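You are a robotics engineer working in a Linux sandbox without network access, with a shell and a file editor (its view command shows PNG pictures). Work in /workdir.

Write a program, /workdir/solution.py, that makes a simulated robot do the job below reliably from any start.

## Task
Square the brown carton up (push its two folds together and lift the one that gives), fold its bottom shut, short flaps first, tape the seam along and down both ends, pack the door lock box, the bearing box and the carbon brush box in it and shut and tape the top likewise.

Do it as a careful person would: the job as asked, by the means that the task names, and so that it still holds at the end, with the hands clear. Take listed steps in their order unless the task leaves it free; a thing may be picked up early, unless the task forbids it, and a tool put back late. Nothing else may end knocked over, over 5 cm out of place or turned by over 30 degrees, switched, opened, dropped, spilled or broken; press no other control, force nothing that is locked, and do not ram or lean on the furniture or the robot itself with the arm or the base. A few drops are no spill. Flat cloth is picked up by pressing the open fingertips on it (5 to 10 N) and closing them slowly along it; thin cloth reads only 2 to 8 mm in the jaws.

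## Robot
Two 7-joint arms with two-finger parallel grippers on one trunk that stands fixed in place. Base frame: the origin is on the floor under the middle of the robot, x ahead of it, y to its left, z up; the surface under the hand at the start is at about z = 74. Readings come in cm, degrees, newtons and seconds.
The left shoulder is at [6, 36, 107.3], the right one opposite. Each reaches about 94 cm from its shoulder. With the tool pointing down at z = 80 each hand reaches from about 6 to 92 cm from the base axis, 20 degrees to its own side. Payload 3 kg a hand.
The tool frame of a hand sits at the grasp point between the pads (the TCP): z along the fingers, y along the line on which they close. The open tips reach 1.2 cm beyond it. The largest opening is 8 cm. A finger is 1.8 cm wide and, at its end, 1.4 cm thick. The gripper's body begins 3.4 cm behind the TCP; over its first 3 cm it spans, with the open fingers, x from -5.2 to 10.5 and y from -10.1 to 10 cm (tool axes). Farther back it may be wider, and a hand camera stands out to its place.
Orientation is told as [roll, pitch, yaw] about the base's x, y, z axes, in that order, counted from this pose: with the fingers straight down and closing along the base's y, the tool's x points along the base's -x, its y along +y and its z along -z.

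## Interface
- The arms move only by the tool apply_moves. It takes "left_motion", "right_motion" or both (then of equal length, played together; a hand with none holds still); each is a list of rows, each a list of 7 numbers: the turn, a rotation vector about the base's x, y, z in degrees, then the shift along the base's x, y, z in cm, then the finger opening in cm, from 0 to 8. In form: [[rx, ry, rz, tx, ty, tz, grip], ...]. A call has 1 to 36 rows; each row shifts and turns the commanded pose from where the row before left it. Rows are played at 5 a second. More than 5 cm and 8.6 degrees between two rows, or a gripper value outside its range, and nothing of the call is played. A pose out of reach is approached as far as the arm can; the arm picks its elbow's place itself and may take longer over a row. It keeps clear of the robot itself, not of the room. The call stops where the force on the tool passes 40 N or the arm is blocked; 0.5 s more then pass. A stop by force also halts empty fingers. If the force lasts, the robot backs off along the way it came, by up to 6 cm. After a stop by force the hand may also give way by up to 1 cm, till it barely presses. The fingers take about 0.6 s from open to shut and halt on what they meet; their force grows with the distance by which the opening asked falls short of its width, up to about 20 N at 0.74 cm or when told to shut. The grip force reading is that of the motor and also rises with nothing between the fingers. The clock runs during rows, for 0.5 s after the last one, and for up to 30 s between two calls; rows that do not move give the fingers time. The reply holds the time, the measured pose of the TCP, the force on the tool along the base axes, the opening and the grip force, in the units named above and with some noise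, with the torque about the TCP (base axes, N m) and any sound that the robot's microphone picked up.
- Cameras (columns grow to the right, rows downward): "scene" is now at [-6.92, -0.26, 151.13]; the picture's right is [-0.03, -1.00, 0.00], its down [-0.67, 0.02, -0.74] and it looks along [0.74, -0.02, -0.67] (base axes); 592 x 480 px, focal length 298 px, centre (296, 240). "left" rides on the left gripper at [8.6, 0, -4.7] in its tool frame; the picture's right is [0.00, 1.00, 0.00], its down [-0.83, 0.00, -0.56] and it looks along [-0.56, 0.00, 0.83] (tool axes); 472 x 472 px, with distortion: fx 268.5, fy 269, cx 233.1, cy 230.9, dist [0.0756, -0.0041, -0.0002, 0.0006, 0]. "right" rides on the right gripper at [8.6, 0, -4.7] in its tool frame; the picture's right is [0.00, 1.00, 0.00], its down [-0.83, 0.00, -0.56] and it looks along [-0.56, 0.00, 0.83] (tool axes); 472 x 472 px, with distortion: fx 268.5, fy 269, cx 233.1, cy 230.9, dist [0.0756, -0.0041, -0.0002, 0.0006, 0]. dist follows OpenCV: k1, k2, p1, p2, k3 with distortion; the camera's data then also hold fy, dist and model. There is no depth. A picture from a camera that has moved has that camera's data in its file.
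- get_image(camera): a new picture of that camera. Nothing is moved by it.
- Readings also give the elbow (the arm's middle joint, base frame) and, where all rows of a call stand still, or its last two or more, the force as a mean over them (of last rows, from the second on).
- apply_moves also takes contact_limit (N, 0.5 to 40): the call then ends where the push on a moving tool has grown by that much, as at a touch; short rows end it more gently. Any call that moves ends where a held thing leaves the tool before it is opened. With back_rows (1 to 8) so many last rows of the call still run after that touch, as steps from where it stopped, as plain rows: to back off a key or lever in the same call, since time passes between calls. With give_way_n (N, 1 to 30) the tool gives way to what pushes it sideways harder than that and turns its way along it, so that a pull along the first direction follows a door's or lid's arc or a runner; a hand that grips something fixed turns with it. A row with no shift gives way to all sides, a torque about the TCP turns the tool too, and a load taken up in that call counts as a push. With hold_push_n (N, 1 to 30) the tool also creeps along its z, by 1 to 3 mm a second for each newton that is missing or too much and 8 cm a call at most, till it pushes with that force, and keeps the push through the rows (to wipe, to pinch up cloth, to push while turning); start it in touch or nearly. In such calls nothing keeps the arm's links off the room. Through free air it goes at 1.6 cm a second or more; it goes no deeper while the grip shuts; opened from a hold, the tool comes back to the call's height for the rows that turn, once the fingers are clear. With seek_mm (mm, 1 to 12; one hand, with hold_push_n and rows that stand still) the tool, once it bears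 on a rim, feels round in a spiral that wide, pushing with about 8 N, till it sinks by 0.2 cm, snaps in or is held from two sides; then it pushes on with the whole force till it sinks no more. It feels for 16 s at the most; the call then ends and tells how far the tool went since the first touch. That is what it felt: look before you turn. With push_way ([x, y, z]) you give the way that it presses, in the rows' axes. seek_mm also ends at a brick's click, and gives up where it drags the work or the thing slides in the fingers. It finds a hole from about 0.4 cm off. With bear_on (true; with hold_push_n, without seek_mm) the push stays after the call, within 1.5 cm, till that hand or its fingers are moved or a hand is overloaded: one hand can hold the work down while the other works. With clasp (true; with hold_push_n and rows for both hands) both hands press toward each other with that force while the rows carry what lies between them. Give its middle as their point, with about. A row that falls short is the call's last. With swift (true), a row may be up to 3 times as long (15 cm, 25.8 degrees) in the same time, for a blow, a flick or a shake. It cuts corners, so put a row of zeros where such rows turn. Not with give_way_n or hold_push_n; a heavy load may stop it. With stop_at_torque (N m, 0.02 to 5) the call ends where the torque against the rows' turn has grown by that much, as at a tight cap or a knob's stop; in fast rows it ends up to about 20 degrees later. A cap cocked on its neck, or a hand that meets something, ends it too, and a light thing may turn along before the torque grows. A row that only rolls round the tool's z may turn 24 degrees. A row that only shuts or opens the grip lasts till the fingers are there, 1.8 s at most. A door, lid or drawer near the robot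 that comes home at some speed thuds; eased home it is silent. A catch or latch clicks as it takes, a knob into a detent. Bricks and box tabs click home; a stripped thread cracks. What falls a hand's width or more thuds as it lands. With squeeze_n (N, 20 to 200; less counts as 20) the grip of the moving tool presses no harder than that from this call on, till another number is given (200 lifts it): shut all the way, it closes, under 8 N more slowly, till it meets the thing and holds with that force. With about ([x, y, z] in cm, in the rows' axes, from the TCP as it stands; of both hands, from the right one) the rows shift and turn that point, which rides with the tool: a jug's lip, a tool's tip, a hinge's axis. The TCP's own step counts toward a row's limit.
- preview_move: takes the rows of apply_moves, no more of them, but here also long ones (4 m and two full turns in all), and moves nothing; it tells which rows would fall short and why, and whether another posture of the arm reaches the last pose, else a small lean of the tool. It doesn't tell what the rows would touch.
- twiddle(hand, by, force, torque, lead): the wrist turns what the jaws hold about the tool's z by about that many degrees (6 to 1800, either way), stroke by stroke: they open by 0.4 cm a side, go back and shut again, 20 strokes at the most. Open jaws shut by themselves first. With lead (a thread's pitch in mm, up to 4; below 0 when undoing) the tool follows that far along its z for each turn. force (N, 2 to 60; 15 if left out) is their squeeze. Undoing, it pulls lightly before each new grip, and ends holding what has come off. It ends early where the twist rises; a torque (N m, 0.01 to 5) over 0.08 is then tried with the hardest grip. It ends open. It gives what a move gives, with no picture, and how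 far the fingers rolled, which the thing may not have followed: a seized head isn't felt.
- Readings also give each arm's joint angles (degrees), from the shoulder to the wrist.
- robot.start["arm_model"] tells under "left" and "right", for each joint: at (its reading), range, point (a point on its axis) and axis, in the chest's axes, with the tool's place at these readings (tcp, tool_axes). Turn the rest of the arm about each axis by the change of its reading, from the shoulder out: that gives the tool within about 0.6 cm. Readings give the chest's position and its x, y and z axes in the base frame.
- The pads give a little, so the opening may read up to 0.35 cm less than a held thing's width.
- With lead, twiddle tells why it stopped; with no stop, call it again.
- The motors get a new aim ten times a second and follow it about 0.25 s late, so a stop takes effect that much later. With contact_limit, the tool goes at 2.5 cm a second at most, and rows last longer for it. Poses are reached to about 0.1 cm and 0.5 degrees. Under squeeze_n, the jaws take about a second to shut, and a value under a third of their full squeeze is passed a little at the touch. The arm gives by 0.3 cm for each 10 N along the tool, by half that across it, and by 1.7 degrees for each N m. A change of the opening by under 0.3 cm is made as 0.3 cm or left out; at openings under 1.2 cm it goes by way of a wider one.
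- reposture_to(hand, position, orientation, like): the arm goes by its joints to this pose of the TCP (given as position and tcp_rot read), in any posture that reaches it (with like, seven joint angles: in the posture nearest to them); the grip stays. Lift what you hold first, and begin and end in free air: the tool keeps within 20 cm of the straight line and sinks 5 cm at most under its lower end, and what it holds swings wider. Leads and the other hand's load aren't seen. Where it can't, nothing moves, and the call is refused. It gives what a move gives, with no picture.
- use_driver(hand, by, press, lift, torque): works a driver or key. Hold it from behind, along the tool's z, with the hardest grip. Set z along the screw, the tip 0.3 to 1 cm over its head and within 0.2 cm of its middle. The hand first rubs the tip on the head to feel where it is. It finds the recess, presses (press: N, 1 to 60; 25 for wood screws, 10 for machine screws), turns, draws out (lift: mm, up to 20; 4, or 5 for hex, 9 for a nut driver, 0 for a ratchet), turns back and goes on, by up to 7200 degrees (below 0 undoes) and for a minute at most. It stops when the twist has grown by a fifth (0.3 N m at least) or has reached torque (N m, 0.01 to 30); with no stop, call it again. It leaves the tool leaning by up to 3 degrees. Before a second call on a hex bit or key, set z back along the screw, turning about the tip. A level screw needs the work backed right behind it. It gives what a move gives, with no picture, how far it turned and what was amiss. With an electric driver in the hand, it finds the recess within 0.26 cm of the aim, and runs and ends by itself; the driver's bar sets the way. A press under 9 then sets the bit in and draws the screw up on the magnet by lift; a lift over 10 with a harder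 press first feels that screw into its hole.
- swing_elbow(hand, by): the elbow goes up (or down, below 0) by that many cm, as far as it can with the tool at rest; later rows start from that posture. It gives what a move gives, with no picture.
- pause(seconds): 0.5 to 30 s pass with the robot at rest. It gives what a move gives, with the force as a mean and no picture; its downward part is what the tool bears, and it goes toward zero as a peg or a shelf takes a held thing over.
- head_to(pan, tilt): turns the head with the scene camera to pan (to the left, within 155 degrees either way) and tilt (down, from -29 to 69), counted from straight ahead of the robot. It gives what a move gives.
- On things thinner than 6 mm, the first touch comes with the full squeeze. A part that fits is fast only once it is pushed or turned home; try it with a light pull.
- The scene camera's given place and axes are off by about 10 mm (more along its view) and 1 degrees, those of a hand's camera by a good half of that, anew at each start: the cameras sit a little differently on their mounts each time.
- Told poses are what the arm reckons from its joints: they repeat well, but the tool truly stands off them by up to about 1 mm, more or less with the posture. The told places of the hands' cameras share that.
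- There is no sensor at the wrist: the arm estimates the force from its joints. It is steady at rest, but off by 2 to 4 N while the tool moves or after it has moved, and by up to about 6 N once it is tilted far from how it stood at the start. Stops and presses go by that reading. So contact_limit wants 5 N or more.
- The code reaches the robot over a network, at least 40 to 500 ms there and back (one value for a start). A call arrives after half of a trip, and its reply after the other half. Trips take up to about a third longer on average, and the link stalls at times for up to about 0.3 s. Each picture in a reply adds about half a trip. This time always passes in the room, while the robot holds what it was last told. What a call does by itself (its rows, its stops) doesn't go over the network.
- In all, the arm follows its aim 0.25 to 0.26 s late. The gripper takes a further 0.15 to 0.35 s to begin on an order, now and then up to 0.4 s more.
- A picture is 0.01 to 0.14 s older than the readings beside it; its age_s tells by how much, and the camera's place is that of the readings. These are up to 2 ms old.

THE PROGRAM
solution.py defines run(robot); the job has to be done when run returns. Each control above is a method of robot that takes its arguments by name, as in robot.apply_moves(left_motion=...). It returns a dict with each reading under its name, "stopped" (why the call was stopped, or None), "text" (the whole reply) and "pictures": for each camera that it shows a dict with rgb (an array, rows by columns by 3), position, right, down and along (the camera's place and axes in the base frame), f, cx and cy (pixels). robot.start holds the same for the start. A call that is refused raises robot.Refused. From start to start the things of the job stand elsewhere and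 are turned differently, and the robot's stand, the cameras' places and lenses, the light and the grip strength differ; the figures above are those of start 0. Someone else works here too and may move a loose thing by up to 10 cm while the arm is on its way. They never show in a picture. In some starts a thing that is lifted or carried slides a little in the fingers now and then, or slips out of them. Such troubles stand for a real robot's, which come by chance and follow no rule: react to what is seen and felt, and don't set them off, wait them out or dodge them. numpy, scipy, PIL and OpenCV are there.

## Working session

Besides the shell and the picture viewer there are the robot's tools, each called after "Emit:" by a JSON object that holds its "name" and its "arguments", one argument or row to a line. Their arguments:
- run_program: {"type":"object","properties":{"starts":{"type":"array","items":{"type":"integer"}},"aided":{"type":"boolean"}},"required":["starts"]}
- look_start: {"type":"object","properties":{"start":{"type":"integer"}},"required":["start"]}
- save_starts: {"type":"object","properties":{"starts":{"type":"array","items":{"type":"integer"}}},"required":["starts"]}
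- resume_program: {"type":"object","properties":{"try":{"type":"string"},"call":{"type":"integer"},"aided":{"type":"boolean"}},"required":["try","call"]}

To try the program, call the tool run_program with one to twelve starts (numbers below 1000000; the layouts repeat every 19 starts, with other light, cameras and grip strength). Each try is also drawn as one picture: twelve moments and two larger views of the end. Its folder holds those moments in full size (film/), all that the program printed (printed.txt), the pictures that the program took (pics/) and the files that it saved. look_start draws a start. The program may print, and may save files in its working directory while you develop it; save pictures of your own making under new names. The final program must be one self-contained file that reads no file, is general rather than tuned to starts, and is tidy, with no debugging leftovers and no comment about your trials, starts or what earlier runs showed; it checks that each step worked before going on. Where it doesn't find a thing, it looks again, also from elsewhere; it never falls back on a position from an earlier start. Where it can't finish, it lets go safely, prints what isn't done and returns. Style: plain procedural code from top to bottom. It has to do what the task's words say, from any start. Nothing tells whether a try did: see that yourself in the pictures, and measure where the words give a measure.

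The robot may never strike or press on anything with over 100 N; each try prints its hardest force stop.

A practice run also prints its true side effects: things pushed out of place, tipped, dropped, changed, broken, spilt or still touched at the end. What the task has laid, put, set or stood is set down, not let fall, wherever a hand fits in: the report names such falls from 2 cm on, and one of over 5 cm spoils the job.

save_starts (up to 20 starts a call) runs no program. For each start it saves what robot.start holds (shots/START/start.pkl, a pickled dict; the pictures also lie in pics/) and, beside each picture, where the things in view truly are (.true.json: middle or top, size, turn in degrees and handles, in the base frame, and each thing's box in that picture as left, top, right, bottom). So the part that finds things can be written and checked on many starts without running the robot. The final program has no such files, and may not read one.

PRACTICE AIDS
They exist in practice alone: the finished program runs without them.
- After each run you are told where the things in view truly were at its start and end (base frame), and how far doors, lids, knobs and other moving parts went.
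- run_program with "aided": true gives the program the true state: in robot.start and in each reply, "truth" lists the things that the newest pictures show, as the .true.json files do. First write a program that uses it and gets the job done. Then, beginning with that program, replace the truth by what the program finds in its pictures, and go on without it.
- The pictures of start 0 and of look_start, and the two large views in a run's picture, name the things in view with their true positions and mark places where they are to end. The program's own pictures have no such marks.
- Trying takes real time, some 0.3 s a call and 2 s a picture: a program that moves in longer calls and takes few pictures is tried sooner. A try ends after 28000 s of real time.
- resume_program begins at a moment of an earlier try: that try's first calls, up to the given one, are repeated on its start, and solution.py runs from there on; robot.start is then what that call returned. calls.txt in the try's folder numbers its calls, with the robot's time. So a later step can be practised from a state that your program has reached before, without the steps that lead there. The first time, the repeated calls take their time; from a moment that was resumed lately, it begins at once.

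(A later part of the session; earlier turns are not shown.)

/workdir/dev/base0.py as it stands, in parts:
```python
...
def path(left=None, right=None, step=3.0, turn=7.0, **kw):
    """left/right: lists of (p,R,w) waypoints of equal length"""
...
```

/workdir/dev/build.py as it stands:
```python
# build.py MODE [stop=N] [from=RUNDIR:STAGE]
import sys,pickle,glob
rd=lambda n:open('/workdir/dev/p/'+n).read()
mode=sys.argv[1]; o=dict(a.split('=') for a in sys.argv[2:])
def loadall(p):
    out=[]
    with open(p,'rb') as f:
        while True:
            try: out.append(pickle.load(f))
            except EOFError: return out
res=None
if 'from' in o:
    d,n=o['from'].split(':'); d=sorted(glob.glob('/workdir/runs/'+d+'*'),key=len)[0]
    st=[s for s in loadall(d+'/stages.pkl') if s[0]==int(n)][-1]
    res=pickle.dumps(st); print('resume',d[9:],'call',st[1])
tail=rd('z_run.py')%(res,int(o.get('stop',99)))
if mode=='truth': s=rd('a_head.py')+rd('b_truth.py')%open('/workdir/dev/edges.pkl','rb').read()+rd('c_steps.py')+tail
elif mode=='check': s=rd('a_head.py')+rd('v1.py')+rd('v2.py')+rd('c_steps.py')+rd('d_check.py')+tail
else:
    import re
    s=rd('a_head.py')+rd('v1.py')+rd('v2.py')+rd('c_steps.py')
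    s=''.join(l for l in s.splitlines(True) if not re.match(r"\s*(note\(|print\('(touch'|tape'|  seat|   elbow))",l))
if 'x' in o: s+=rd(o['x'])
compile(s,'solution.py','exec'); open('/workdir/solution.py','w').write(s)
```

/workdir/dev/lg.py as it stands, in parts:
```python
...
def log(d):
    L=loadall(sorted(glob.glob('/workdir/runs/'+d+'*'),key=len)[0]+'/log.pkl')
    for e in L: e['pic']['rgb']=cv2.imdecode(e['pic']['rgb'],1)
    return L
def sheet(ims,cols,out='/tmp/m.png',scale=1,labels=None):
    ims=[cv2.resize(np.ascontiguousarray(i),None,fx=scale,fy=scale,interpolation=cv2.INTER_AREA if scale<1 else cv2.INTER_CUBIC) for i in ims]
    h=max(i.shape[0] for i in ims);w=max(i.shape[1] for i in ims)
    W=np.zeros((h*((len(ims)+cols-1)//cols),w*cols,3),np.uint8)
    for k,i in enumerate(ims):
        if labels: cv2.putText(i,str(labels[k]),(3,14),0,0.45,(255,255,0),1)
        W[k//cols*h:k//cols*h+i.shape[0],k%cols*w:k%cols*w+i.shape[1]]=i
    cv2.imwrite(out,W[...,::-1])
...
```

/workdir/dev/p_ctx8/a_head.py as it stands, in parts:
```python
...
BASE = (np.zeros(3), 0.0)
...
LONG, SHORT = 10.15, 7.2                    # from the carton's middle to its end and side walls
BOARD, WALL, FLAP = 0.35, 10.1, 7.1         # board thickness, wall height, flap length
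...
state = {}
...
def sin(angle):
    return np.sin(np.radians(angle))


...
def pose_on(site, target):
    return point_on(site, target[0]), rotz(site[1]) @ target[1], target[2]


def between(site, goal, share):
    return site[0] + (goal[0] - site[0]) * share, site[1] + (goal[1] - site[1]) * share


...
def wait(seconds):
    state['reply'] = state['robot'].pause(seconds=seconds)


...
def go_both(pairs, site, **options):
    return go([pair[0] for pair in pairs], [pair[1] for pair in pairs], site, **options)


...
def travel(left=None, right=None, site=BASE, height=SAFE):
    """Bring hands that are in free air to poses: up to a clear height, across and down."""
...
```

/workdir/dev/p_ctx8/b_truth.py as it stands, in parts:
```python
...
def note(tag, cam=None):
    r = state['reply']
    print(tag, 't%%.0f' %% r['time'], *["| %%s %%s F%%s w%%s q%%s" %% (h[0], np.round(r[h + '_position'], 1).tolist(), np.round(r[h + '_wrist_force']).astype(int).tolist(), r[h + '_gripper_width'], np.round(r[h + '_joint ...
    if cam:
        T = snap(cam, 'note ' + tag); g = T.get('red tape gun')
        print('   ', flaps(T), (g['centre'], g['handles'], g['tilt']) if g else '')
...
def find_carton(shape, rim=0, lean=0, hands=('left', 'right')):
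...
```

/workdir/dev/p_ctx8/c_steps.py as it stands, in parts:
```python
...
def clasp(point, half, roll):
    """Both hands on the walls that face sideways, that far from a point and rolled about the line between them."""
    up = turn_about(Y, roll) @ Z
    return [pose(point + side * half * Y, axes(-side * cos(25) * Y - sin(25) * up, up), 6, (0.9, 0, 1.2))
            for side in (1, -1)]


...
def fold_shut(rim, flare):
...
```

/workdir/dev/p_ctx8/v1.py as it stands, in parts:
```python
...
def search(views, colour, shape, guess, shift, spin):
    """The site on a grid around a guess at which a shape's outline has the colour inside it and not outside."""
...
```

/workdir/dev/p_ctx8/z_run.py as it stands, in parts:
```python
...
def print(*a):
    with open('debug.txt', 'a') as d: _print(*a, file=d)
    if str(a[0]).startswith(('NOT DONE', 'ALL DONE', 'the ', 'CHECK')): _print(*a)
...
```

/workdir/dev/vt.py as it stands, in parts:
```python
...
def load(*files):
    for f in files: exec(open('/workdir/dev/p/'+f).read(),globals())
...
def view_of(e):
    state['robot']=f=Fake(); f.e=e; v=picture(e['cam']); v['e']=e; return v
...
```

```bash
cd /workdir/runs && awk '/^# 3/,0' 093_start150/debug.txt | cut -c1-250 | head -70
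```

```text
# 3 stand it bottom up call 88 t 188.7
      c89 apply t195.6 | l [71.7, 9.3, 93.9] F[0, -2, 2] w5.96 | r [69.0, -21.1, 93.8] F[-1, 2, 2] w5.96  
      c90 apply t197.4 | l [71.6, 6.6, 84.0] F[2, -1, 1] w5.96 | r [69.3, -18.4, 83.8] F[-1, 1, 1] w5.96  
      c91 apply t199.0 | l [71.6, 6.0, 84.0] F[-1, 9, 1] w5.96 | r [69.4, -17.6, 83.8] F[0, -9, 2] w5.99  
clasped t199 | l [71.6, 6.0, 84.0] F[-1, 9, 1] w5.96 q[5, 47, 11, 97, 99, 54, -18] | r [69.4, -17.6, 83.8] F[0, -9, 2] w5.99 q[-13, 41, 19, 111, 102, 52, -27] 
      c92 apply t200.9 | l [71.6, 5.9, 91.8] F[2, 9, 0] w5.96 | r [69.4, -17.7, 91.6] F[-1, -8, 0] w5.99  
      c93 apply t205.1 | l [71.5, 5.8, 91.9] F[-1, 10, 1] w5.96 | r [71.5, -17.9, 91.7] F[0, -9, -2] w5.96  
      c94 apply t206.5 | l [71.6, 5.8, 87.0] F[0, 10, 2] w5.96 | r [71.5, -17.9, 86.9] F[2, -11, -1] w5.96  
      c95 apply t209.3 | l [71.5, 6.6, 86.0] F[0, 0, 1] w5.96 | r [71.3, -18.5, 85.9] F[0, 0, -1] w5.96  
      c96 apply t213.1 | l [66.9, 12.7, 107.8] F[1, -1, 1] w5.96 | r [66.8, -24.7, 107.8] F[0, 2, 0] w5.96  
      c97 apply t217.8 | l [59.2, 8.0, 120.8] F[0, 2, 1] w7.96 | r [59.2, -19.9, 120.7] F[-1, 1, -2] w7.96  
  see fit carton [68.8 -5.7] -2.5 share 0.90 [ 2 -1  0  0 -3] moved [-0.2  0.3] ERR [0.02 0.16] -3.5 babof=0 baw=93 fbof=0 lbof=0 ltf=0 lw=87 rbof=-0 rtf=-0 rw=87
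  see fit carton [72.6 -7.6] 0.6 share 0.46 [ -8  28  25 -27 -14] moved [ 3.6 -1.6] ERR [ 3.75 -1.67] -0.4 babof=0 baw=93 fbof=0 lbof=0 ltf=0 lw=87 rbof=-0 rtf=-0 rw=87
# 4 fold the bottom shut call 99 t 217.8
      c100 apply t222.0 | l [69.6, 12.3, 101.3] F[0, 0, 1] w7.96 | r [68.1, -23.8, 101.3] F[0, 0, -1] w7.96  
      c101 apply t223.4 | l [69.6, 12.2, 93.3] F[-2, 0, 2] w7.96 | r [68.0, -23.8, 93.3] F[-1, 0, 0] w7.96  
      c102 apply t227.3 | l [70.0, 6.4, 91.4] F[-1, 0, 3] w7.99 | r [68.9, -17.8, 91.4] F[-1, 1, 2] w7.99  stopped in row 17 (right hand): the force on the tool passed its limit at 40 N (the readings are from after the stop); the commanded pose is no
stopped in row 17 (right hand): the force on the tool passed its limit at 40 N (the readings are from after the stop); the commanded pose is now the measured one
      c103 apply t229.3 | l [69.9, 7.4, 104.1] F[0, -1, -1] w7.96 | r [68.8, -17.8, 91.4] F[-2, 0, 3] w7.96  
      c104 apply t231.3 | l [69.9, 7.4, 104.0] F[0, -1, 0] w7.96 | r [68.8, -19.0, 104.0] F[-1, 1, -2] w7.96  
      c105 apply t234.2 | l [59.0, 8.2, 120.8] F[0, 1, 2] w7.96 | r [59.0, -19.6, 120.8] F[-2, 0, 0] w7.96  
  see fit carton [69.2 -5.5] -3.0 share 0.95 [ 0  0 -1 -1 -3] moved [0.4 0.2] ERR [0.   0.12] -4.0 babof=-1 baw=94 fbof=-1 lbof=56 ltf=0 lw=86 rbof=49 rtf=-0 rw=86
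  see fit carton [69.2 -5.5] -3.5 share 0.86 [12  1 -2 -1 -4] moved [0.4 0.3] ERR [0.  0.2] -4.5 babof=-1 baw=94 fbof=-1 lbof=56 ltf=0 lw=86 rbof=49 rtf=-0 rw=86
      c108 apply t238.0 | l [44.0, 34.9, 108.0] F[-1, 0, 0] w7.96 | r [62.0, -5.1, 103.6] F[0, 0, -1] w4.96  
      c109 apply t239.8 | l [44.0, 35.0, 108.0] F[-1, -1, 0] w7.96 | r [62.0, -5.1, 96.7] F[-2, 0, 0] w4.96  
      c110 apply t241.9 | l [44.0, 35.0, 108.0] F[-1, -1, 0] w7.96 | r [62.0, -5.1, 96.7] F[-1, 0, 0] w0.3  
      c111 apply t249.7 | l [44.0, 35.0, 108.0] F[0, 0, 0] w7.96 | r [69.0, -13.2, 96.8] F[-2, 1, -2] w0.3  
      c112 apply t251.3 | l [44.0, 35.0, 108.0] F[1, 0, 0] w7.96 | r [69.0, -13.2, 103.7] F[-2, 2, -1] w4.96  
      c113 apply t255.9 | l [59.3, 7.9, 120.8] F[-1, -1, 0] w7.96 | r [59.2, -20.1, 120.7] F[-1, 1, 0] w7.96  
  see fit carton [69.6 -5.9] -0.7 share 0.94 [ 0  0  0 -1  3] moved [0.6 0.1] ERR [0.02 0.12] -0.7 babof=-1 baw=93 fbof=0 ftf=0 lbof=56 lw=87 rbof=49 rw=87
  see fit carton [67.3 -3. ] -1.3 share 0.34 [0 0 5 2 5] moved [-1.7  3. ] ERR [-2.32  3.  ] -1.3 babof=-1 baw=93 fbof=0 ftf=0 lbof=56 lw=87 rbof=49 rw=87
      c116 apply t260.1 | l [69.9, 9.2, 102.6] F[1, 0, 1] w7.96 | r [69.5, -21.0, 102.6] F[-1, 0, -2] w7.96  
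      c117 apply t261.7 | l [69.8, 9.2, 93.6] F[0, 0, 1] w7.96 | r [69.4, -21.0, 93.7] F[0, 0, 0] w7.96  
      c118 apply t264.1 | l [70.5, 6.0, 93.9] F[0, 8, 1] w7.88 | r [70.1, -17.8, 93.9] F[0, -8, 0] w7.84  stopped in row 9 (left hand): the force on the tool passed its limit at 51 N (the readings are from after the stop); the commanded pose is now t
stopped in row 9 (left hand): the force on the tool passed its limit at 51 N (the readings are from after the stop); the commanded pose is now the measured one
      c119 apply t266.1 | l [70.4, 8.1, 106.0] F[0, -1, 0] w7.99 | r [70.1, -17.4, 93.8] F[0, 1, -2] w7.96  
      c120 apply t268.1 | l [70.4, 8.1, 106.0] F[0, -2, -1] w7.99 | r [70.0, -19.8, 106.1] F[1, 0, -1] w7.96  
      c121 apply t271.2 | l [59.8, 8.0, 120.8] F[-1, 1, 1] w7.99 | r [59.8, -19.8, 120.8] F[-2, 1, -1] w7.96  
  see fit carton [70.2 -0.2] -1.0 share 0.88 [  0   0 -16 -38   2] moved [0.6 5.8] ERR [-0.02  0.14] 0.0 babof=1 batf=1 baw=93 fbof=1 lbof=56 ltf=0 lw=87 rbof=49 rw=87
  see fit carton [70.2 -0.2] -1.0 share 0.92 [0 0 2 0 2] moved [0.6 5.8] ERR [0.   0.14] 0.0 babof=1 batf=1 baw=93 fbof=1 lbof=56 ltf=0 lw=87 rbof=49 rw=87
      c124 apply t275.2 | l [70.5, 15.0, 102.6] F[-1, -1, 1] w7.99 | r [69.9, -15.3, 102.6] F[0, 1, -1] w7.96  
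      c125 apply t276.8 | l [70.5, 15.0, 93.5] F[1, 0, 2] w7.99 | r [69.9, -15.2, 93.6] F[1, 1, -1] w7.96  
      c126 apply t279.2 | l [71.2, 11.8, 93.8] F[0, 6, 1] w7.58 | r [70.8, -12.0, 93.8] F[-1, -6, 0] w7.88  stopped in row 9 (left hand): the force on the tool passed its limit at 46 N (the readings are from after the stop); the commanded pose is now
stopped in row 9 (left hand): the force on the tool passed its limit at 46 N (the readings are from after the stop); the commanded pose is now the measured one
      c127 apply t281.2 | l [71.0, 13.8, 105.9] F[0, -2, 1] w7.99 | r [70.7, -11.6, 93.8] F[-1, 0, 0] w7.96  
      c128 apply t283.2 | l [71.0, 13.8, 105.9] F[-1, -1, 1] w7.99 | r [70.6, -14.0, 106.0] F[0, 1, -1] w7.96  
      c129 apply t286.3 | l [60.4, 13.8, 120.8] F[-2, 0, 2] w7.99 | r [60.4, -14.1, 120.8] F[-2, 1, -1] w7.96  
  see fit carton [70.8  5.7] -0.7 share 0.88 [  0   0 -13 -38   2] moved [0.6 5.8] ERR [0.04 0.12] 0.3 babof=1 batf=2 baw=93 fbof=1 lbof=56 ltf=0 lw=87 rbof=49 rw=87
  see fit carton [70.9  5.7] -0.6 share 0.97 [0 0 3 0 3] moved [0.7 5.8] ERR [0.07 0.12] 0.4 babof=1 batf=2 baw=93 fbof=1 lbof=56 ltf=0 lw=87 rbof=49 rw=87
      c132 apply t290.2 | l [71.0, 20.7, 102.7] F[-1, 0, 0] w7.99 | r [70.8, -9.4, 102.5] F[-1, 1, -1] w7.96  
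      c133 apply t291.9 | l [71.0, 20.7, 93.6] F[0, -1, 1] w7.99 | r [70.8, -9.4, 93.6] F[0, 1, 0] w7.96  
      c134 apply t294.3 | l [71.6, 17.6, 93.9] F[0, 8, 1] w7.88 | r [71.8, -6.2, 93.8] F[0, -8, -1] w7.84  stopped in row 9 (left hand): the force on the tool passed its limit at 47 N (the readings are from after the stop); the commanded pose is now 
stopped in row 9 (left hand): the force on the tool passed its limit at 47 N (the readings are from after the stop); the commanded pose is now the measured one
      c135 apply t296.3 | l [71.4, 19.6, 106.1] F[-1, -1, 1] w7.99 | r [71.6, -5.8, 93.8] F[0, -1, -1] w7.96  
      c136 apply t298.3 | l [71.5, 19.6, 106.1] F[-1, 0, 1] w7.99 | r [71.6, -8.2, 106.0] F[-1, 2, -1] w7.96  
      c137 apply t301.3 | l [61.1, 19.6, 120.8] F[-1, 0, 2] w7.99 | r [61.1, -8.3, 120.9] F[-1, 1, -1] w7.96  
  see fit carton [71.4 11.8] -0.2 share 0.79 [  0   0  -5 -37   3] moved [0.5 6.1] ERR [0.01 0.11] -0.2 babof=1 batf=2 baw=93 fbof=1 lbof=56 ltf=0 lw=87 rbof=49 rw=87
  see fit carton [71.4 11.8] -0.1 share 0.96 [0 0 3 0 3] moved [0.5 6.1] ERR [0.03 0.11] -0.1 babof=1 batf=2 baw=93 fbof=1 lbof=56 ltf=0 lw=87 rbof=49 rw=87
NOT DONE: fold the bottom shut - Trouble('the carton does not take the shape that it should') | line ['fold_shut:1404', 'reshape:1376']
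trouble t301 | l [61.1, 19.6, 120.8] F[-1, 0, 2] w7.99 q[12, -4, 2, 105, 8, 69, -43] | r [61.1, -8.3, 120.9] F[-1, 1, -1] w7.96 q[-1, 4, 27, 97, 4, 69, -31] 
   gun None
```

```bash
cd /workdir/runs && grep -n "^#\|seat\|slid\|slipp\|tape \[\|force\|blocked" 093_start160/debug.txt | cut -c1-220 | tail -50
```

```text
1:# 0 look over the table call 0 t 0.0
9:# 1 make room call 12 t 11.7
20:  seat door lock box 0.3 0.998
22:      c24 apply t48.0 | l [56.0, 28.0, 76.9] F[1, 0, 0] w5.05 | r [57.9, -38.5, 115.6] F[0, 1, 0] w8.0  stopped in row 12 (left hand): the force on the tool changed by as much as was asked; the commanded pose now lies
34:  seat carbon brush box 0.153 0.997
36:      c37 apply t70.9 | l [57.1, 39.1, 75.7] F[0, 0, 0] w3.86 | r [57.9, -38.5, 115.6] F[2, 3, -1] w8.0  stopped in row 12 (left hand): the force on the tool changed by as much as was asked; the commanded pose now lie
48:  seat bearing box 0.131 0.986
53:# 2 square the carton up call 52 t 98.7
58:      c57 apply t106.5 | l [44.0, 35.0, 108.0] F[2, 1, 0] w7.95 | r [62.0, -15.7, 76.5] F[1, 1, 2] w8.0  stopped in row 6 (right hand): the force on the tool changed by as much as was asked; the commanded pose now lie
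88:# 3 stand it bottom up call 80 t 170.7
101:# 4 fold the bottom shut call 91 t 198.4
126:# 5 tape the bottom call 113 t 252.1
143:  seat tape gun 0.595 0.994
148:  seat tape gun 0.596 0.913
153:      c137 apply t296.8 | l [57.6, -6.4, 93.0] F[0, 1, 2] w6.99 | r [74.1, -5.1, 110.7] F[0, 0, 0] w2.2 rip stopped in row 13 (right hand): the force on the tool changed by as much as was asked; the commanded pose no
183:tape [66. 62. 61. 65. 64. 61. 59. 62. 62. 60. 69. 63. 64.]
184:# 6 turn the carton over call 160 t 352.5
209:# 7 bend the top flaps out call 182 t 406.4
232:# 8 pack the boxes call 204 t 457.2
254:  seat door lock box 0.449 0.994
269:  seat bearing box 0.123 0.988
284:  seat carbon brush box 0.155 0.991
287:      c256 apply t547.4 | l [65.1, -6.6, 82.2] F[1, 0, 1] w3.86 | r [44.0, -44.9, 108.0] F[-1, 2, 0] w7.97  stopped in row 15 (left hand): the force on the tool changed by as much as was asked; the commanded pose now
291:# 9 fold the top shut call 261 t 553.6
334:# 10 tape the top call 298 t 654.7
351:  seat tape gun 0.614 0.997
356:  seat tape gun 0.615 0.861
357:the tape gun slid in the fingers
368:tape [ 6.  4.  4. 41. 20. 18.  2.  4.  5. 10.  4.  2.  7.]
385:  seat tape gun 0.639 0.996
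390:  seat tape gun 0.639 0.858
391:the tape gun slid in the fingers
404:tape [ 2.  3.  6. 42. 13. 20.  5.  3.  6.  9.  3.  2.  7.]
421:  seat tape gun 0.573 0.993
426:  seat tape gun 0.572 0.816
427:the tape gun slid in the fingers
432:a held thing slipped from the fingers
465:      c401 apply t863.3 | l [44.0, 35.0, 108.0] F[1, -1, -1] w7.97 | r [74.7, -27.5, 81.2] F[0, 0, 1] w0.93  stopped in row 8 (right hand): the force on the tool changed by as much as was asked; the commanded pose no
501:tape [ 3.  2.  7. 39. 21. 12.  5.  4.  5.  9.  2.  2.  5.]
518:  seat tape gun 0.626 0.988
523:  seat tape gun 0.633 0.864
524:the tape gun slid in the fingers
530:      c454 apply t981.0 | l [44.0, 34.9, 108.0] F[0, -1, -2] w7.97 | r [83.2, -52.2, 75.8] F[0, 1, -1] w4.52  stopped in row 1 (right hand): the force on the tool passed its limit at 40 N (the readings are from after
531:stopped in row 1 (right hand): the force on the tool passed its limit at 40 N (the readings are from after the stop); the commanded pose is now the measured one
543:tape [ 3.  4.  5. 36. 17. 29.  6.  7.  4.  5.  3.  2.  5.]
560:  seat tape gun 0.58 0.994
565:  seat tape gun 0.581 0.882
566:the tape gun slid in the fingers
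581:tape [ 3.  6.  3. 50. 18. 22.  2.  5.  6.  4.  3.  2.  4.]
```

```bash
cd /workdir/dev && cat vt.py | head -50; cd ../runs; for d in 093_start169 093_start162 092_start168 079_start150; do awk '/^# 4/{f=1} f&&n++<7' $d/debug.txt | cut -c1-200; grep -B2 "^# 4" $d/debug.txt | head -1 | cut -c1-170; done
```

```text
# test harness: loads head + vision with a fake robot replaying logged pictures
import sys,numpy as np,cv2
from lg import log,sheet
from itertools import combinations
from scipy.ndimage import map_coordinates
FINGER_ROW=305; PRIOR=4
def load(*files):
    for f in files: exec(open('/workdir/dev/p/'+f).read(),globals())
class Fake:
    def get_image(self,camera): return {'pictures':{camera:self.e['pic']}}
def view_of(e):
    state['robot']=f=Fake(); f.e=e; v=picture(e['cam']); v['e']=e; return v
import pickle
_C={}
def first(V):
    left=[v for v in V if v['hand']=='left']; right=[v for v in V if v['hand']=='right']
    th=[('carton',flat_shape(),locate(V[4:],'carton',flat_shape,site_at(72,-15,0),17,48)[0]),('tape gun',gun_shape(),locate(right,'tape gun',gun_shape,site_at(76,-55,10),19,55)[0])]
    return th+[(n,box_shape(BOXES[n]),locate(left,n,lambda:box_shape(BOXES[n]),site_at(73,14,0),26,90)[0]) for n in BOXES]
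def setup(d,redo=False):
    L=log(d); V=[view_of(e) for e in L if e['tag']=='survey' and e['cam']!='scene']
    state['mount']={h:np.zeros(6) for h in SIDE}; state['table tint']={h:table_tint([v for v in V if v['hand']==h]) for h in SIDE}
    try: M=pickle.load(open('/workdir/dev/mounts.pkl','rb'))
    except Exception: M={}
    if d not in M or redo: state['places']=calibrate(V,first(V)); M[d]=state['mount']; pickle.dump(M,open('/workdir/dev/mounts.pkl','wb'))
    state['mount']=M[d]
    return L,V
def draw(v,faces,like=None):
    im=v['rgb'].copy() if like is None else np.dstack([(like*200).astype(np.uint8)]*3)
    im=cv2.resize(im,None,fx=2,fy=2,interpolation=cv2.INTER_CUBIC)
    c,n,l=outline(v,faces)
    for p in project(v,edge_points(faces).reshape(-1,3)[c]): cv2.circle(im,tuple(np.round(p*2+0.5).astype(int).tolist()),1,(0,255,0),-1)
    return im
def as_box(t): return site_at(*t['centre'][:2], t['yaw'])
def as_gun(t): return (np.array([*t['handles'][0][:2], 0]) + rotz(t['yaw']) @ X * 5.8, t['yaw'])
def as_flat(t): return site_at(*t['centre'][:2], t['yaw'] + 90)
def err(s,t,p=360): return np.r_[(s[0]-t[0])[:2],wrap(s[1]-t[1],p)]
RUNS=['038_start%d'%s for s in (0,6,27,23,31,36)]
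def carton_truth(T,shape):
    P=lambda k:np.array(T[k]['centre'])
    if 'brown carton' in T and 'back wall' in T: c=(P('brown carton')+P('back wall'))/2
    elif 'left wall' in T and 'right wall' in T: c=(P('left wall')+P('right wall'))/2
    else: return None
    if shape=='on end': d=P('brown carton')-P('back wall'); yaw=np.degrees(np.arctan2(d[1],d[0]))
    else: yaw=T['brown carton']['yaw'] if 'brown carton' in T else T['inside']['yaw']
    return site_at(c[0],c[1],wrap(yaw,90))
def form(shape,rim,lean):
    A=rotz(90); I=np.eye(3)
    return {'lying':(BOTTOM_RIM,0,0,turn_about(Y,-90)@A),'open':(rim,lean,lean,A),'short up':(rim,8,lean,A),'short in':(rim,88,lean,A),'spun':(rim,88,lean,I),
      'roof':(rim,88,38,I),'shut':(rim,90,90,I),'on end':(TOP_RIM,0,0,turn_about(Y,-90)),'upright':(rim,0,0,I),'long out':(rim,0,FLARE,I),'long out spun':(rim,0,FLARE,A)}[shape]
def groups(L):
# 4 fold the bottom shut call 106 t 225.9
      c107 apply t229.9 | l [68.6, 12.0, 101.4] F[-2, 0, 1] w7.97 | r [68.4, -24.0, 101.3] F[2, 1, 1] w7.95  
      c108 apply t231.3 | l [68.6, 12.0, 93.4] F[-1, 0, 0] w7.97 | r [68.4, -24.0, 93.2] F[1, 0, 0] w7.95  
      c109 apply t235.9 | l [68.6, 7.2, 88.6] F[1, -2, 2] w8.0 | r [68.5, -19.2, 88.5] F[0, 5, 3] w8.0  
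short in t236 | l [68.6, 7.2, 88.6] F[1, -2, 2] w8.0 q[26, 36, -2, 94, 2, 49, 23] | r [68.5, -19.2, 88.5] F[0, 5, 3] w8.0 q[9, 30, 6, 105, -4, 45, 18] 
      c110 apply t240.1 | l [68.6, 6.3, 104.2] F[0, 1, -1] w7.97 | r [68.4, -18.3, 104.1] F[1, 0, -1] w7.95  
      c111 apply t242.9 | l [58.7, 8.0, 120.8] F[-1, -1, -1] w7.97 | r [58.8, -20.0, 120.8] F[0, 1, -1] w7.95  
  see fit carton [68.6 -6. ] -0.3 share 0.90 [ 1 -1 -1  0  0] moved [-0.2  0. ] ERR [-0.15  0.11] -0.3 babof=0 baw=90 fbof=0 lbof=0 ltf=0 lw=90 rbof=-0 rtf=-0 rw=90
# 4 fold the bottom shut call 111 t 252.2
      c112 apply t256.6 | l [63.7, 12.0, 101.4] F[3, 1, -1] w8.01 | r [63.7, -24.0, 101.3] F[0, 1, 4] w7.96  
      c113 apply t258.2 | l [63.8, 12.0, 93.3] F[3, 2, -2] w8.01 | r [63.8, -24.0, 93.3] F[0, 0, 0] w7.96  
      c114 apply t262.9 | l [63.8, 7.2, 88.5] F[1, -3, 2] w8.01 | r [63.7, -19.3, 88.4] F[1, 3, 4] w8.01  
short in t263 | l [63.8, 7.2, 88.5] F[1, -3, 2] w8.01 q[27, 30, -1, 106, 1, 45, 26] | r [63.7, -19.3, 88.4] F[1, 3, 4] w8.01 q[13, 24, 3, 116, -1, 40, 17] 
      c115 apply t267.4 | l [63.7, 6.3, 104.2] F[2, 0, -1] w8.01 | r [63.8, -18.4, 104.2] F[1, -1, 0] w7.96  
      c116 apply t270.4 | l [54.0, 7.8, 120.8] F[1, 1, -1] w8.01 | r [54.0, -20.0, 120.8] F[-1, 0, 0] w7.96  
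  see fit carton [63.8 -6.1] 0.1 share 0.91 [ 1  1 -1  0  0] moved [-0.2 -0.1] ERR [-0.09 -0.1 ] 0.1 babof=0 baw=90 fbof=0 lbof=0 ltf=0 lw=90 rbof=-0 rtf=-0 rw=90
# 4 fold the bottom shut call 91 t 205.2
      c92 apply t209.9 | l [64.0, 8.3, 101.2] F[-1, 0, -2] w7.96 | r [64.1, -27.6, 101.2] F[0, 0, 1] w8.0  
      c93 apply t211.4 | l [64.0, 8.3, 93.3] F[-1, 0, -1] w7.96 | r [63.9, -27.6, 93.3] F[1, 0, 1] w8.0  
      c94 apply t216.1 | l [64.0, 3.5, 88.6] F[-1, -2, 3] w8.0 | r [64.0, -22.9, 88.6] F[1, 3, 3] w8.0  
short in t216 | l [64.0, 3.5, 88.6] F[-1, -2, 3] w8.0 q[17, 33, 14, 101, -10, 46, 36] | r [64.0, -22.9, 88.6] F[1, 3, 3] w8.0 q[14, 22, -1, 118, 1, 40, 12] 
      c95 apply t220.4 | l [64.0, 2.6, 104.2] F[-2, -1, -1] w7.96 | r [64.0, -22.0, 104.1] F[0, 2, 0] w8.0  
      c96 apply t223.3 | l [54.1, 4.3, 120.8] F[0, 1, -2] w7.96 | r [54.1, -23.6, 120.9] F[0, 1, 1] w8.0  
  see fit carton [63.9 -9.7] 0.1 share 0.92 [ 1  0 -2  0  1] moved [-0.1  0.1] ERR [0.03 0.1 ] 1.1 babof=0 baw=90 fbof=0 lbof=0 ltf=0 lw=90 rbof=-0 rtf=-0 rw=90
# 4 fold the bottom shut call 99 t 210.3
      c100 apply t214.4 | l [69.3, 12.2, 101.4] F[0, -1, 1] w7.96 | r [68.6, -23.9, 101.3] F[-1, 2, -1] w7.99  
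      c101 apply t215.8 | l [69.2, 12.2, 93.2] F[0, -1, -1] w7.96 | r [68.5, -23.9, 93.2] F[0, 0, 0] w7.99  
      c102 apply t220.4 | l [69.2, 7.3, 88.6] F[-1, -2, 4] w7.99 | r [68.6, -19.1, 88.5] F[0, 4, 2] w7.99  
short in t220 | l [69.2, 7.3, 88.6] F[-1, -2, 4] w7.99 q[27, 37, -3, 92, 3, 50, 22] | r [68.6, -19.1, 88.5] F[0, 4, 2] w7.99 q[13, 30, 2, 105, -1, 45, 16] 
      c103 apply t224.7 | l [69.2, 6.5, 104.1] F[-1, 0, -1] w7.96 | r [68.6, -18.2, 104.1] F[0, 1, -2] w7.99  
      c104 apply t227.5 | l [59.1, 8.1, 120.8] F[0, 0, 1] w7.96 | r [59.1, -19.8, 120.8] F[-1, 1, 0] w7.99  
  see fit carton [68.9 -5.9] -1.0 share 0.88 [ 1 -2 -1  0 -2] moved [-0.1  0.1]  
```

```bash
cd /workdir/dev && cat > /tmp/h.py <<'E'
import sys; sys.path.insert(0,'/workdir/dev')
import vt; from vt import *
vt.load('a_head.py','v1.py','v2.py'); globals().update(vars(vt))
ims=[];lab=[]
es=[e for e in log('../runs/093_start160') if 'held_pixels' in e['tag'] and e['cam']=='right']
for e in es[:9]:
    state.update(e['state']); v=view_of(e)
    red = v['tint'][..., 0] - state['table tint']['right'][0] > 0.5
    m=(red|(v['rgb'].max(axis=2)<25))[:305]
    im=v['rgb'][:305].copy(); im=np.clip(255*(im/255.)**0.6,0,255).astype(np.uint8)
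    cs=cv2.findContours(m.astype(np.uint8),cv2.RETR_LIST,cv2.CHAIN_APPROX_NONE)[0]; cv2.drawContours(im,cs,-1,(0,255,0),1)
    ims.append(im); lab.append(e['tag'][-22:])
sheet(ims,3,labels=lab)
E
python /tmp/h.py
```

```text
(no output)
```

View /tmp/m.png

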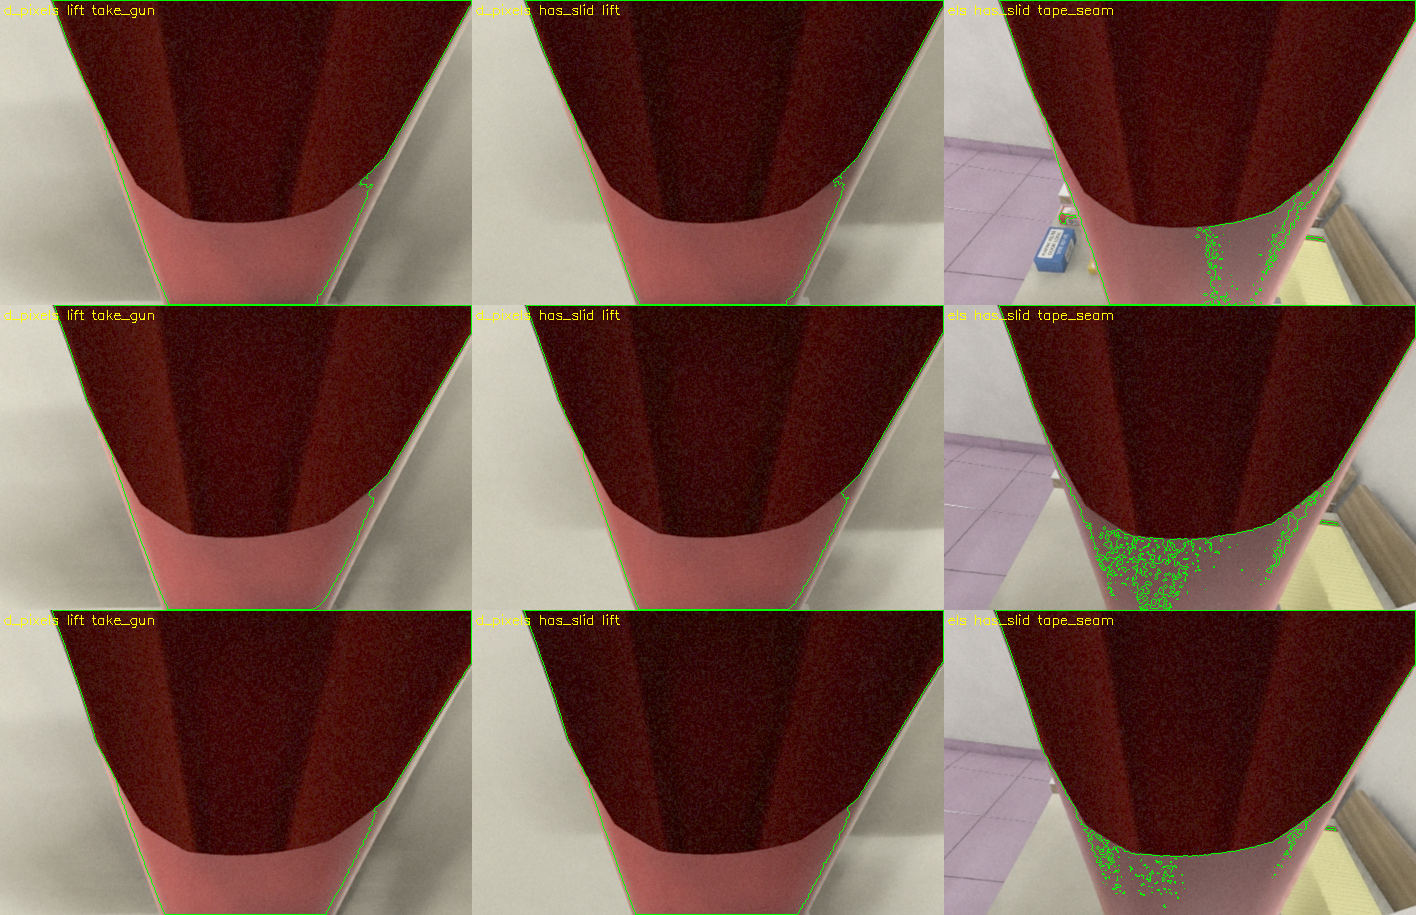

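```bash
cd /workdir/runs && python - <<'E'
import glob,re
out=[]
for f in sorted(glob.glob('*/debug.txt')):
    if int(f[:3])<50: continue
    L=open(f).read().split('\n')
    idx=[i for i,l in enumerate(L) if l.startswith('# 4 ')]
    if not idx: continue
    i=idx[0]
    def sees(a,b): return [l for l in L[a:b] if 'see fit carton' in l]
    j=[k for k,l in enumerate(L) if l.startswith('# 3 ')]
    if not j: continue
    def lw(l):
        m=re.search(r' lw=(\d+)',l); n=re.search(r'baw=(\d+)',l); g=re.search(r'\[([-\d ]+)\] moved',l); y=re.search(r'\] (-?[\d.]+) share',l)
        return '%s/%s/%s'%(m.group(1) if m else (180-int(n.group(1)) if n else '?'), g.group(1).split()[-1], y.group(1))
    a=sees(j[0]-2,j[0]); b=sees(j[0],i); c=sees(i,i+14)
    sh=[l for l in L[i:i+6] if l.startswith('short in')]
    F=re.findall(r'F\[([-\d, ]+)\]',sh[0]) if sh else 'JAM'
    out.append('%s %s > %s > %s %s'%(f[:3]+'_'+f.split('start')[1].split('/')[0],lw(a[0]) if a else '',lw(b[0]) if b else '',lw(c[0]) if c else '', 'JAM' if F=='JAM' else ''))
for k in range(0,len(out),3): print(' | '.join('%-52s'%o for o in out[k:k+3]))
E
```

```text
058_105 ?/-11/-1.6 > ?/0/-0.0 > ?/-2/-1.0            | 058_106 ?/-10/1.8 > ?/-1/-0.3 > ?/-2/-1.3            | 058_107 ?/-11/-1.9 > ?/0/-0.4 > ?/-3/-2.3           
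058_108 ?/-11/-1.1 > ?/-1/-0.7 > ?/-3/-2.0           | 058_109 ?/-10/1.4 > ?/-1/-1.0 > ?/-2/-1.9            | 058_110 ?/-10/-5.2 > ?/-1/-0.6 > ?/-3/-1.5          
058_111 ?/-11/0.8 > ?/-1/0.1 > ?/-3/-0.6             | 058_112 ?/-11/-2.8 > ?/-1/-1.0 > ?/-3/-1.6           | 058_113 ?/-10/-3.9 > ?/-1/-0.6 > ?/-2/-1.6          
058_114 ?/-10/0.6 > ?/1/1.0 > ?/0/0.1                | 073_125 ?/-10/5.4 > ?/0/-0.3 > ?/-2/-1.4             | 073_126 ?/-10/-2.6 > ?/-2/-1.0 > ?/-3/-1.8          
073_127 ?/-10/-1.9 > ?/-1/-0.6 > ?/-2/-1.4           | 073_128 ?/-10/0.9 > ?/-3/-2.2 > ?/-3/-2.0            | 073_129 ?/-9/-4.4 > ?/1/0.9 > ?/0/-0.1              
073_130 ?/-11/0.2 > ?/0/-0.2 > ?/-2/-1.1             | 073_131 ?/-11/-5.6 > ?/-1/-0.8 > ?/-2/-1.7           | 073_132 ?/-9/-0.6 > ?/1/0.0 > ?/0/-0.7              
073_133 ?/-10/3.0 > ?/0/0.7 > ?/-1/-0.4              | 073_135 ?/-9/-0.3 > ?/-1/0.4 > ?/-2/-0.3             | 074_134 ?/-10/-3.2 > ?/0/-0.2 > ?/-1/-1.1           
074_136 ?/-9/2.4 > ?/-1/-0.6 > ?/-2/-0.6             | 074_137 ?/-9/-1.1 > ?/0/-0.4 > ?/-1/-0.6             | 074_138 ?/-10/-6.6 > ?/0/-0.6 > ?/-2/-2.0           
074_139 ?/-6/-4.1 > ?/-1/0.1 > ?/-1/0.5              | 074_140 ?/-10/-0.4 > ?/-3/-1.8 > ?/-3/-1.6           | 074_141 ?/-9/-1.4 > ?/0/-0.7 > ?/-1/-0.9            
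074_142 ?/-10/-1.4 > ?/-1/-0.9 > ?/-2/-1.7           | 074_143 ?/-10/-0.3 > ?/-1/-0.2 > ?/-2/-0.7           | 074_152 ?/-8/-1.1 > ?/-1/0.4 > ?/-2/0.2             
079_144 ?/-10/3.4 > ?/-1/-0.4 > ?/-2/-1.2            | 079_145 ?/-9/-3.1 > ?/-1/-1.0 > ?/-2/-2.0            | 079_146 ?/-11/-1.5 > ?/-1/-0.4 > ?/-3/-1.6          
079_147 ?/-10/2.3 > ?/-1/-0.5 > ?/-2/-1.1            | 079_148 ?/-10/-6.4 > ?/0/-0.3 > ?/-1/-1.1            | 079_149 ?/-10/2.4 > ?/-2/-1.4 > ?/-3/-2.2           
079_150 ?/-11/-6.0 > ?/-2/-1.0 > ?/-3/-1.1           | 079_151 ?/-10/-2.4 > ?/0/-0.1 > ?/-2/-1.4            | 079_155 ?/-10/-2.5 > ?/-1/0.3 > ?/-2/-0.1           
079_158 ?/-9/-5.6 > ?/0/-0.1 > ?/-1/-0.5             | 092_162 80/-9/-1.5 > 89/-1/-0.8 > 88/-2/-1.2         | 092_168 80/-10/5.6 > 90/1/0.1 > 89/-1/-1.0          
093_150 80/-11/-5.1 > 87/-3/-2.5 > 86/-3/-3.0 JAM    | 093_151 80/-10/-1.7 > 90/0/-0.1 > 88/-1/-2.0         | 093_152 82/-8/1.2 > 89/0/-0.4 > 89/-1/-1.1          
093_160 79/-11/-2.7 > 90/0/-0.8 > 88/-2/-2.2         | 093_162 80/-10/-2.0 > 90/0/0.1 > 88/-1/-0.3          | 093_165 81/-9/-0.8 > 88/-2/-0.7 > 87/-3/-1.6        
093_167 80/-10/-3.8 > 89/-1/-1.2 > 87/-3/-2.4        | 093_169 79/-11/-3.7 > 90/0/-0.3 > 88/-2/-1.9        
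```

```bash
cd /workdir/dev && cat > p/x10.py <<'E'

def shear(site, rim, was, to):
    def at(gap, skew, up=0.0):
        return [(p + side * LONG * sin(skew) * X, r, o) for side, (p, r, o) in zip((1, -1), clasp(Z * (rim - 3.5 + up), LONG + BOARD / 2 + gap, 0))]
    travel(*at(3.5, was, 10), site)
    go_both([at(2.5, was), at(0.8, was)], site, step=2.5)
    go_both([at(-0.5, was)], site, step=0.3)
    go_both([[pose_on(between(site, state['spot'], share), hand) for hand in at(-0.5, was + share * (to - was))] for share in (0.5, 1)], BASE, step=0.3, turn=2)
    note('sheared')
    go_both([at(0.8, to)], state['spot'], step=0.4)
    go_both([at(2.5, to), at(3.5, to, 10)], state['spot'], step=1.5)
    state['carton'] = state['spot']
def probe(rim, flare):
    find_carton(state['form'])
    for was, to in ((-3, 0), (-1, 2), (1, 5), (2, -5), (-5, 2)):
        shear(state['carton'], rim, was, to); print('CHECK shear', to)
        find_carton(state['form'])
        if to == 5: wait(10); find_carton(state['form'])
    fold_shut(rim, flare)
STEPS = tuple((n, probe if f is fold_shut else f, a) for n, f, a in STEPS)
E
python build.py check x=x10.py from=093_start150:4 stop=5
```

```text
resume runs/093_start150 call 99
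```

Emit:
{"name": "resume_program", "arguments": {
  "try": "runs/093_start150",
  "call": 99,
  "aided": true
}}

```text
start 150: the program ran to its end; ended at 392 s after 74 calls; force stops 0; side effects: none; picture: runs/094_start150/film.png
truly, at the start (base frame, cm): brown carton middle [75.6, -16.2, 74.2], turned -123.0 degrees; door lock box middle [68.1, 13.5, 76.0], turned -76.0 degrees; brown carton inside top [71.8, -13.8, 81.3], turned -123.0 degrees; bearing box middle [65.8, 1.3, 75.0], turned -97.0 degrees; carbon brush box middle [87.4, 9.0, 75.3], turned 104.0 degrees; brown carton right bottom flap middle [59.4, -25.9, 74.4], turned to -0.0 degrees (shut 90.0, open 0.0); brown carton right wall middle [66.2, -30.4, 74.4], turned to 2.0 degrees (shut 90.0, open 0.0); brown carton back bottom flap middle [60.7, -23.2, 75.1], turned to 0.0 degrees (shut 90.0, open 0.0); brown carton back wall middle [67.9, -27.9, 75.1], turned to 178.0 degrees (shut 90.0, open 0.0); brown carton right top flap middle [73.2, -34.9, 74.4], turned to -0.0 degrees (shut 90.0, open 0.0); brown carton back top flap middle [75.1, -32.6, 75.1], turned to 0.0 degrees (shut 90.0, open 0.0); brown carton front bottom flap middle [68.4, -11.5, 74.2], turned to 0.0 degrees (shut 90.0, open 0.0); brown carton left bottom flap middle [70.3, -9.2, 74.8], turned to 0.0 degrees (shut 90.0, open 0.0); brown carton left wall middle [77.2, -13.7, 74.8], turned to 2.0 degrees (shut 90.0, open 0.0); red tape gun middle [84.7, -47.7, 76.9], turned 36.0 degrees; brown carton front top flap middle [82.8, -20.9, 74.2], turned to 0.0 degrees (shut 90.0, open 0.0)
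truly, at the end (base frame, cm): brown carton middle [69.1, -13.0, 86.1], turned -1.0 degrees; door lock box middle [61.0, 27.9, 76.0], turned -90.0 degrees; brown carton inside top [69.2, -5.9, 90.6], turned -1.0 degrees; bearing box middle [71.0, 26.0, 75.0], turned -90.0 degrees; carbon brush box middle [72.2, 35.0, 75.3], turned -180.0 degrees; brown carton front bottom flap middle [69.1, -10.7, 93.9], turned to 40.7 degrees (shut 90.0, open 0.0); brown carton back bottom flap middle [69.9, -1.0, 94.0], turned to 39.9 degrees (shut 90.0, open 0.0); brown carton left bottom flap middle [62.9, -5.9, 90.9], turned to 88.4 degrees (shut 90.0, open 0.0); brown carton back wall middle [69.9, 1.3, 86.1], turned to 92.7 degrees (shut 90.0, open 0.0); brown carton right bottom flap middle [76.1, -5.8, 90.9], turned to 88.4 degrees (shut 90.0, open 0.0); brown carton left wall middle [59.3, -5.7, 86.1], turned to 87.3 degrees (shut 90.0, open 0.0); brown carton right wall middle [79.7, -6.0, 86.1], turned to 87.3 degrees (shut 90.0, open 0.0); brown carton front top flap middle [69.1, -13.0, 77.5], turned to 0.8 degrees (shut 90.0, open 0.0); brown carton back top flap middle [69.9, 1.3, 77.5], turned to 0.3 degrees (shut 90.0, open 0.0)
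truly, parts that move: brown carton right bottom flap turns from 90 (shut) to 0 (open) degrees: -0 at the start, -0 to 167.4 on the way, 88.4 at the end; brown carton right wall turns from 90 (shut) to 0 (open) degrees: 2 at the start, 2 to 135 on the way, 87.3 at the end; brown carton back bottom flap turns from 90 (shut) to 0 (open) degrees: 0 at the start, -1.3 to 82 on the way, 39.9 at the end; brown carton back wall turns from 90 (shut) to 0 (open) degrees: 178 at the start, 45 to 178 on the way, 92.7 at the end; brown carton right top flap turns from 90 (shut) to 0 (open) degrees: -0 at the start, -0 to -0 on the way, -0 at the end; brown carton back top flap turns from 90 (shut) to 0 (open) degrees: 0 at the start, 0 to 0.5 on the way, 0.3 at the end; brown carton front bottom flap turns from 90 (shut) to 0 (open) degrees: 0 at the start, -1.4 to 83.7 on the way, 40.7 at the end; brown carton left bottom flap turns from 90 (shut) to 0 (open) degrees: 0 at the start, 0 to 167 on the way, 88.4 at the end
CHECK shear 0
CHECK shear 2
CHECK shear 5
CHECK shear -5
CHECK shear 2
```

```bash
cd /workdir/runs && grep -v "^      c" $(ls -d 094*)/debug.txt | cut -c1-190
```

```text
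# 4 fold the bottom shut call 99 t 218.1
  see fit carton [68.8 -5.8] -2.4 share 0.91 [ 2 -2 -1  0 -3] moved [ 0. -0.] ERR [0.04 0.15] -3.4 babof=0 baw=93 fbof=0 lbof=0 ltf=0 lw=87 rbof=-0 rtf=-0 rw=87
sheared t231 | l [69.1, 5.9, 87.4] F[0, 8, 0] w5.99 q[8, 42, 7, 98, 79, 59, 46] | r [69.1, -17.7, 87.3] F[1, -8, 0] w5.96 q[-10, 40, 14, 102, 68, 63, 44] 
CHECK shear 0
  see fit carton [69.1 -5.7] -0.7 share 0.90 [ 2 -2  0  0 -2] moved [0.1 0.3] ERR [0.01 0.23] -1.7 babof=0 baw=92 fbof=0 lbof=0 ltf=0 lw=88 rbof=-0 rtf=-0 rw=88
sheared t251 | l [69.6, 5.8, 87.4] F[-1, 7, 2] w5.96 q[8, 43, 7, 96, 78, 60, 48] | r [68.7, -17.8, 87.5] F[0, -7, 0] w5.96 q[-11, 40, 16, 103, 68, 62, 44] 
CHECK shear 2
  see fit carton [69.  -5.8] -0.7 share 0.90 [ 1 -2 -1  0  0] moved [0.  0.2] ERR [0.01 0.17] 0.3 babof=0 baw=90 fbof=0 lbof=0 ltf=0 lw=90 rbof=-0 rtf=-0 rw=90
sheared t273 | l [70.1, 5.9, 87.4] F[-1, 9, 4] w5.96 q[8, 43, 7, 95, 78, 60, 48] | r [68.3, -17.8, 87.3] F[0, -8, -1] w5.96 q[-10, 39, 14, 104, 68, 63, 43] 
CHECK shear 5
  see fit carton [69.  -5.8] -2.3 share 0.90 [ 2 -1 -1  0  0] moved [-0.   0.2] ERR [-0.01  0.15] -0.3 babof=0 baw=90 fbof=0 lbof=0 ltf=0 lw=90 rbof=-0 rtf=-0 rw=90
  see fit carton [69.  -5.7] -2.5 share 0.88 [ 2 -1 -1  0  0] moved [0. 0.] ERR [0.   0.17] -0.5 babof=0 baw=90 fbof=0 lbof=0 ltf=0 lw=90 rbof=-0 rtf=-0 rw=90
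sheared t307 | l [68.1, 5.7, 87.4] F[-1, 8, 0] w5.99 q[8, 41, 7, 100, 80, 59, 45] | r [70.0, -17.8, 87.3] F[0, -9, 0] w5.96 q[-11, 42, 16, 100, 67, 62, 45] 
CHECK shear -5
  see fit carton [69.  -5.8] -0.4 share 0.89 [ 4 -1  0  0 -8] moved [-0.   0.2] ERR [-0.01  0.19] -8.4 babof=0 baw=98 fbof=0 lbof=0 ltf=0 lw=82 rbof=-0 rtf=-0 rw=82
sheared t328 | l [69.5, 5.8, 87.4] F[-1, 10, 2] w5.99 q[8, 42, 7, 96, 78, 59, 47] | r [68.7, -17.8, 87.4] F[1, -8, 0] w5.96 q[-10, 40, 14, 103, 68, 63, 44] 
CHECK shear 2
  see fit carton [69.  -5.8] -0.9 share 0.89 [ 2 -2  0  0 -3] moved [0.  0.2] ERR [0.01 0.19] -2.9 babof=0 baw=92 fbof=0 lbof=0 ltf=0 lw=88 rbof=-0 rtf=-0 rw=88
short in t348 | l [69.3, 7.5, 88.6] F[0, -3, 3] w7.99 q[30, 37, -7, 93, 6, 50, 20] | r [68.8, -19.0, 88.5] F[0, 4, 3] w7.99 q[11, 30, 4, 104, -3, 45, 18] 
  see fit carton [69.1 -5.7] -1.3 share 0.97 [ 0  0 -1 -1 -3] moved [0.  0.1] ERR [0.01 0.11] -3.3 babof=-1 baw=93 fbof=-1 lbof=99 ltf=0 lw=87 rbof=100 rtf=-0 rw=87
  see fit carton [69.1 -5.6] -1.7 share 0.85 [ 9  2 -2 -1 -3] moved [0.  0.1] ERR [0.01 0.17] -3.7 babof=-1 baw=93 fbof=-1 lbof=99 ltf=0 lw=87 rbof=100 rtf=-0 rw=87
  see fit carton [69.5 -5.9] -0.3 share 0.96 [ 0  0  0 -1  2] moved [0.5 0.1] ERR [0.02 0.16] -0.3 babof=-1 baw=93 fbof=0 ftf=1 lbof=90 lw=87 rbof=91 rw=87
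  see fit carton [67.1 -3. ] -1.1 share 0.38 [0 0 5 2 4] moved [-1.9  3. ] ERR [-2.4   3.08] -1.1 babof=-1 baw=93 fbof=0 ftf=1 lbof=90 lw=87 rbof=91 rw=87
long in t385 | l [69.7, 1.9, 90.5] F[1, 1, 7] w7.99 q[19, 37, 6, 95, 46, 43, -10] | r [69.6, -13.6, 90.4] F[1, 0, 7] w7.99 q[-11, 34, 27, 105, 32, 40, -12] 
  see fit carton [69.5 -5.7] -0.7 share 0.98 [0 0 4 2 3] moved [0.  0.2] ERR [-0.03  0.11] 0.3 babof=40 batf=0 baw=93 fbof=41 ftf=1 lbof=88 lw=87 rbof=88
  see fit carton [69.5 -5.7] -0.7 share 0.83 [ 0  0 42  0  3] moved [0.  0.2] ERR [-0.02  0.13] 0.3 babof=40 batf=0 baw=93 fbof=41 ftf=1 lbof=88 lw=87 rbof=88
```

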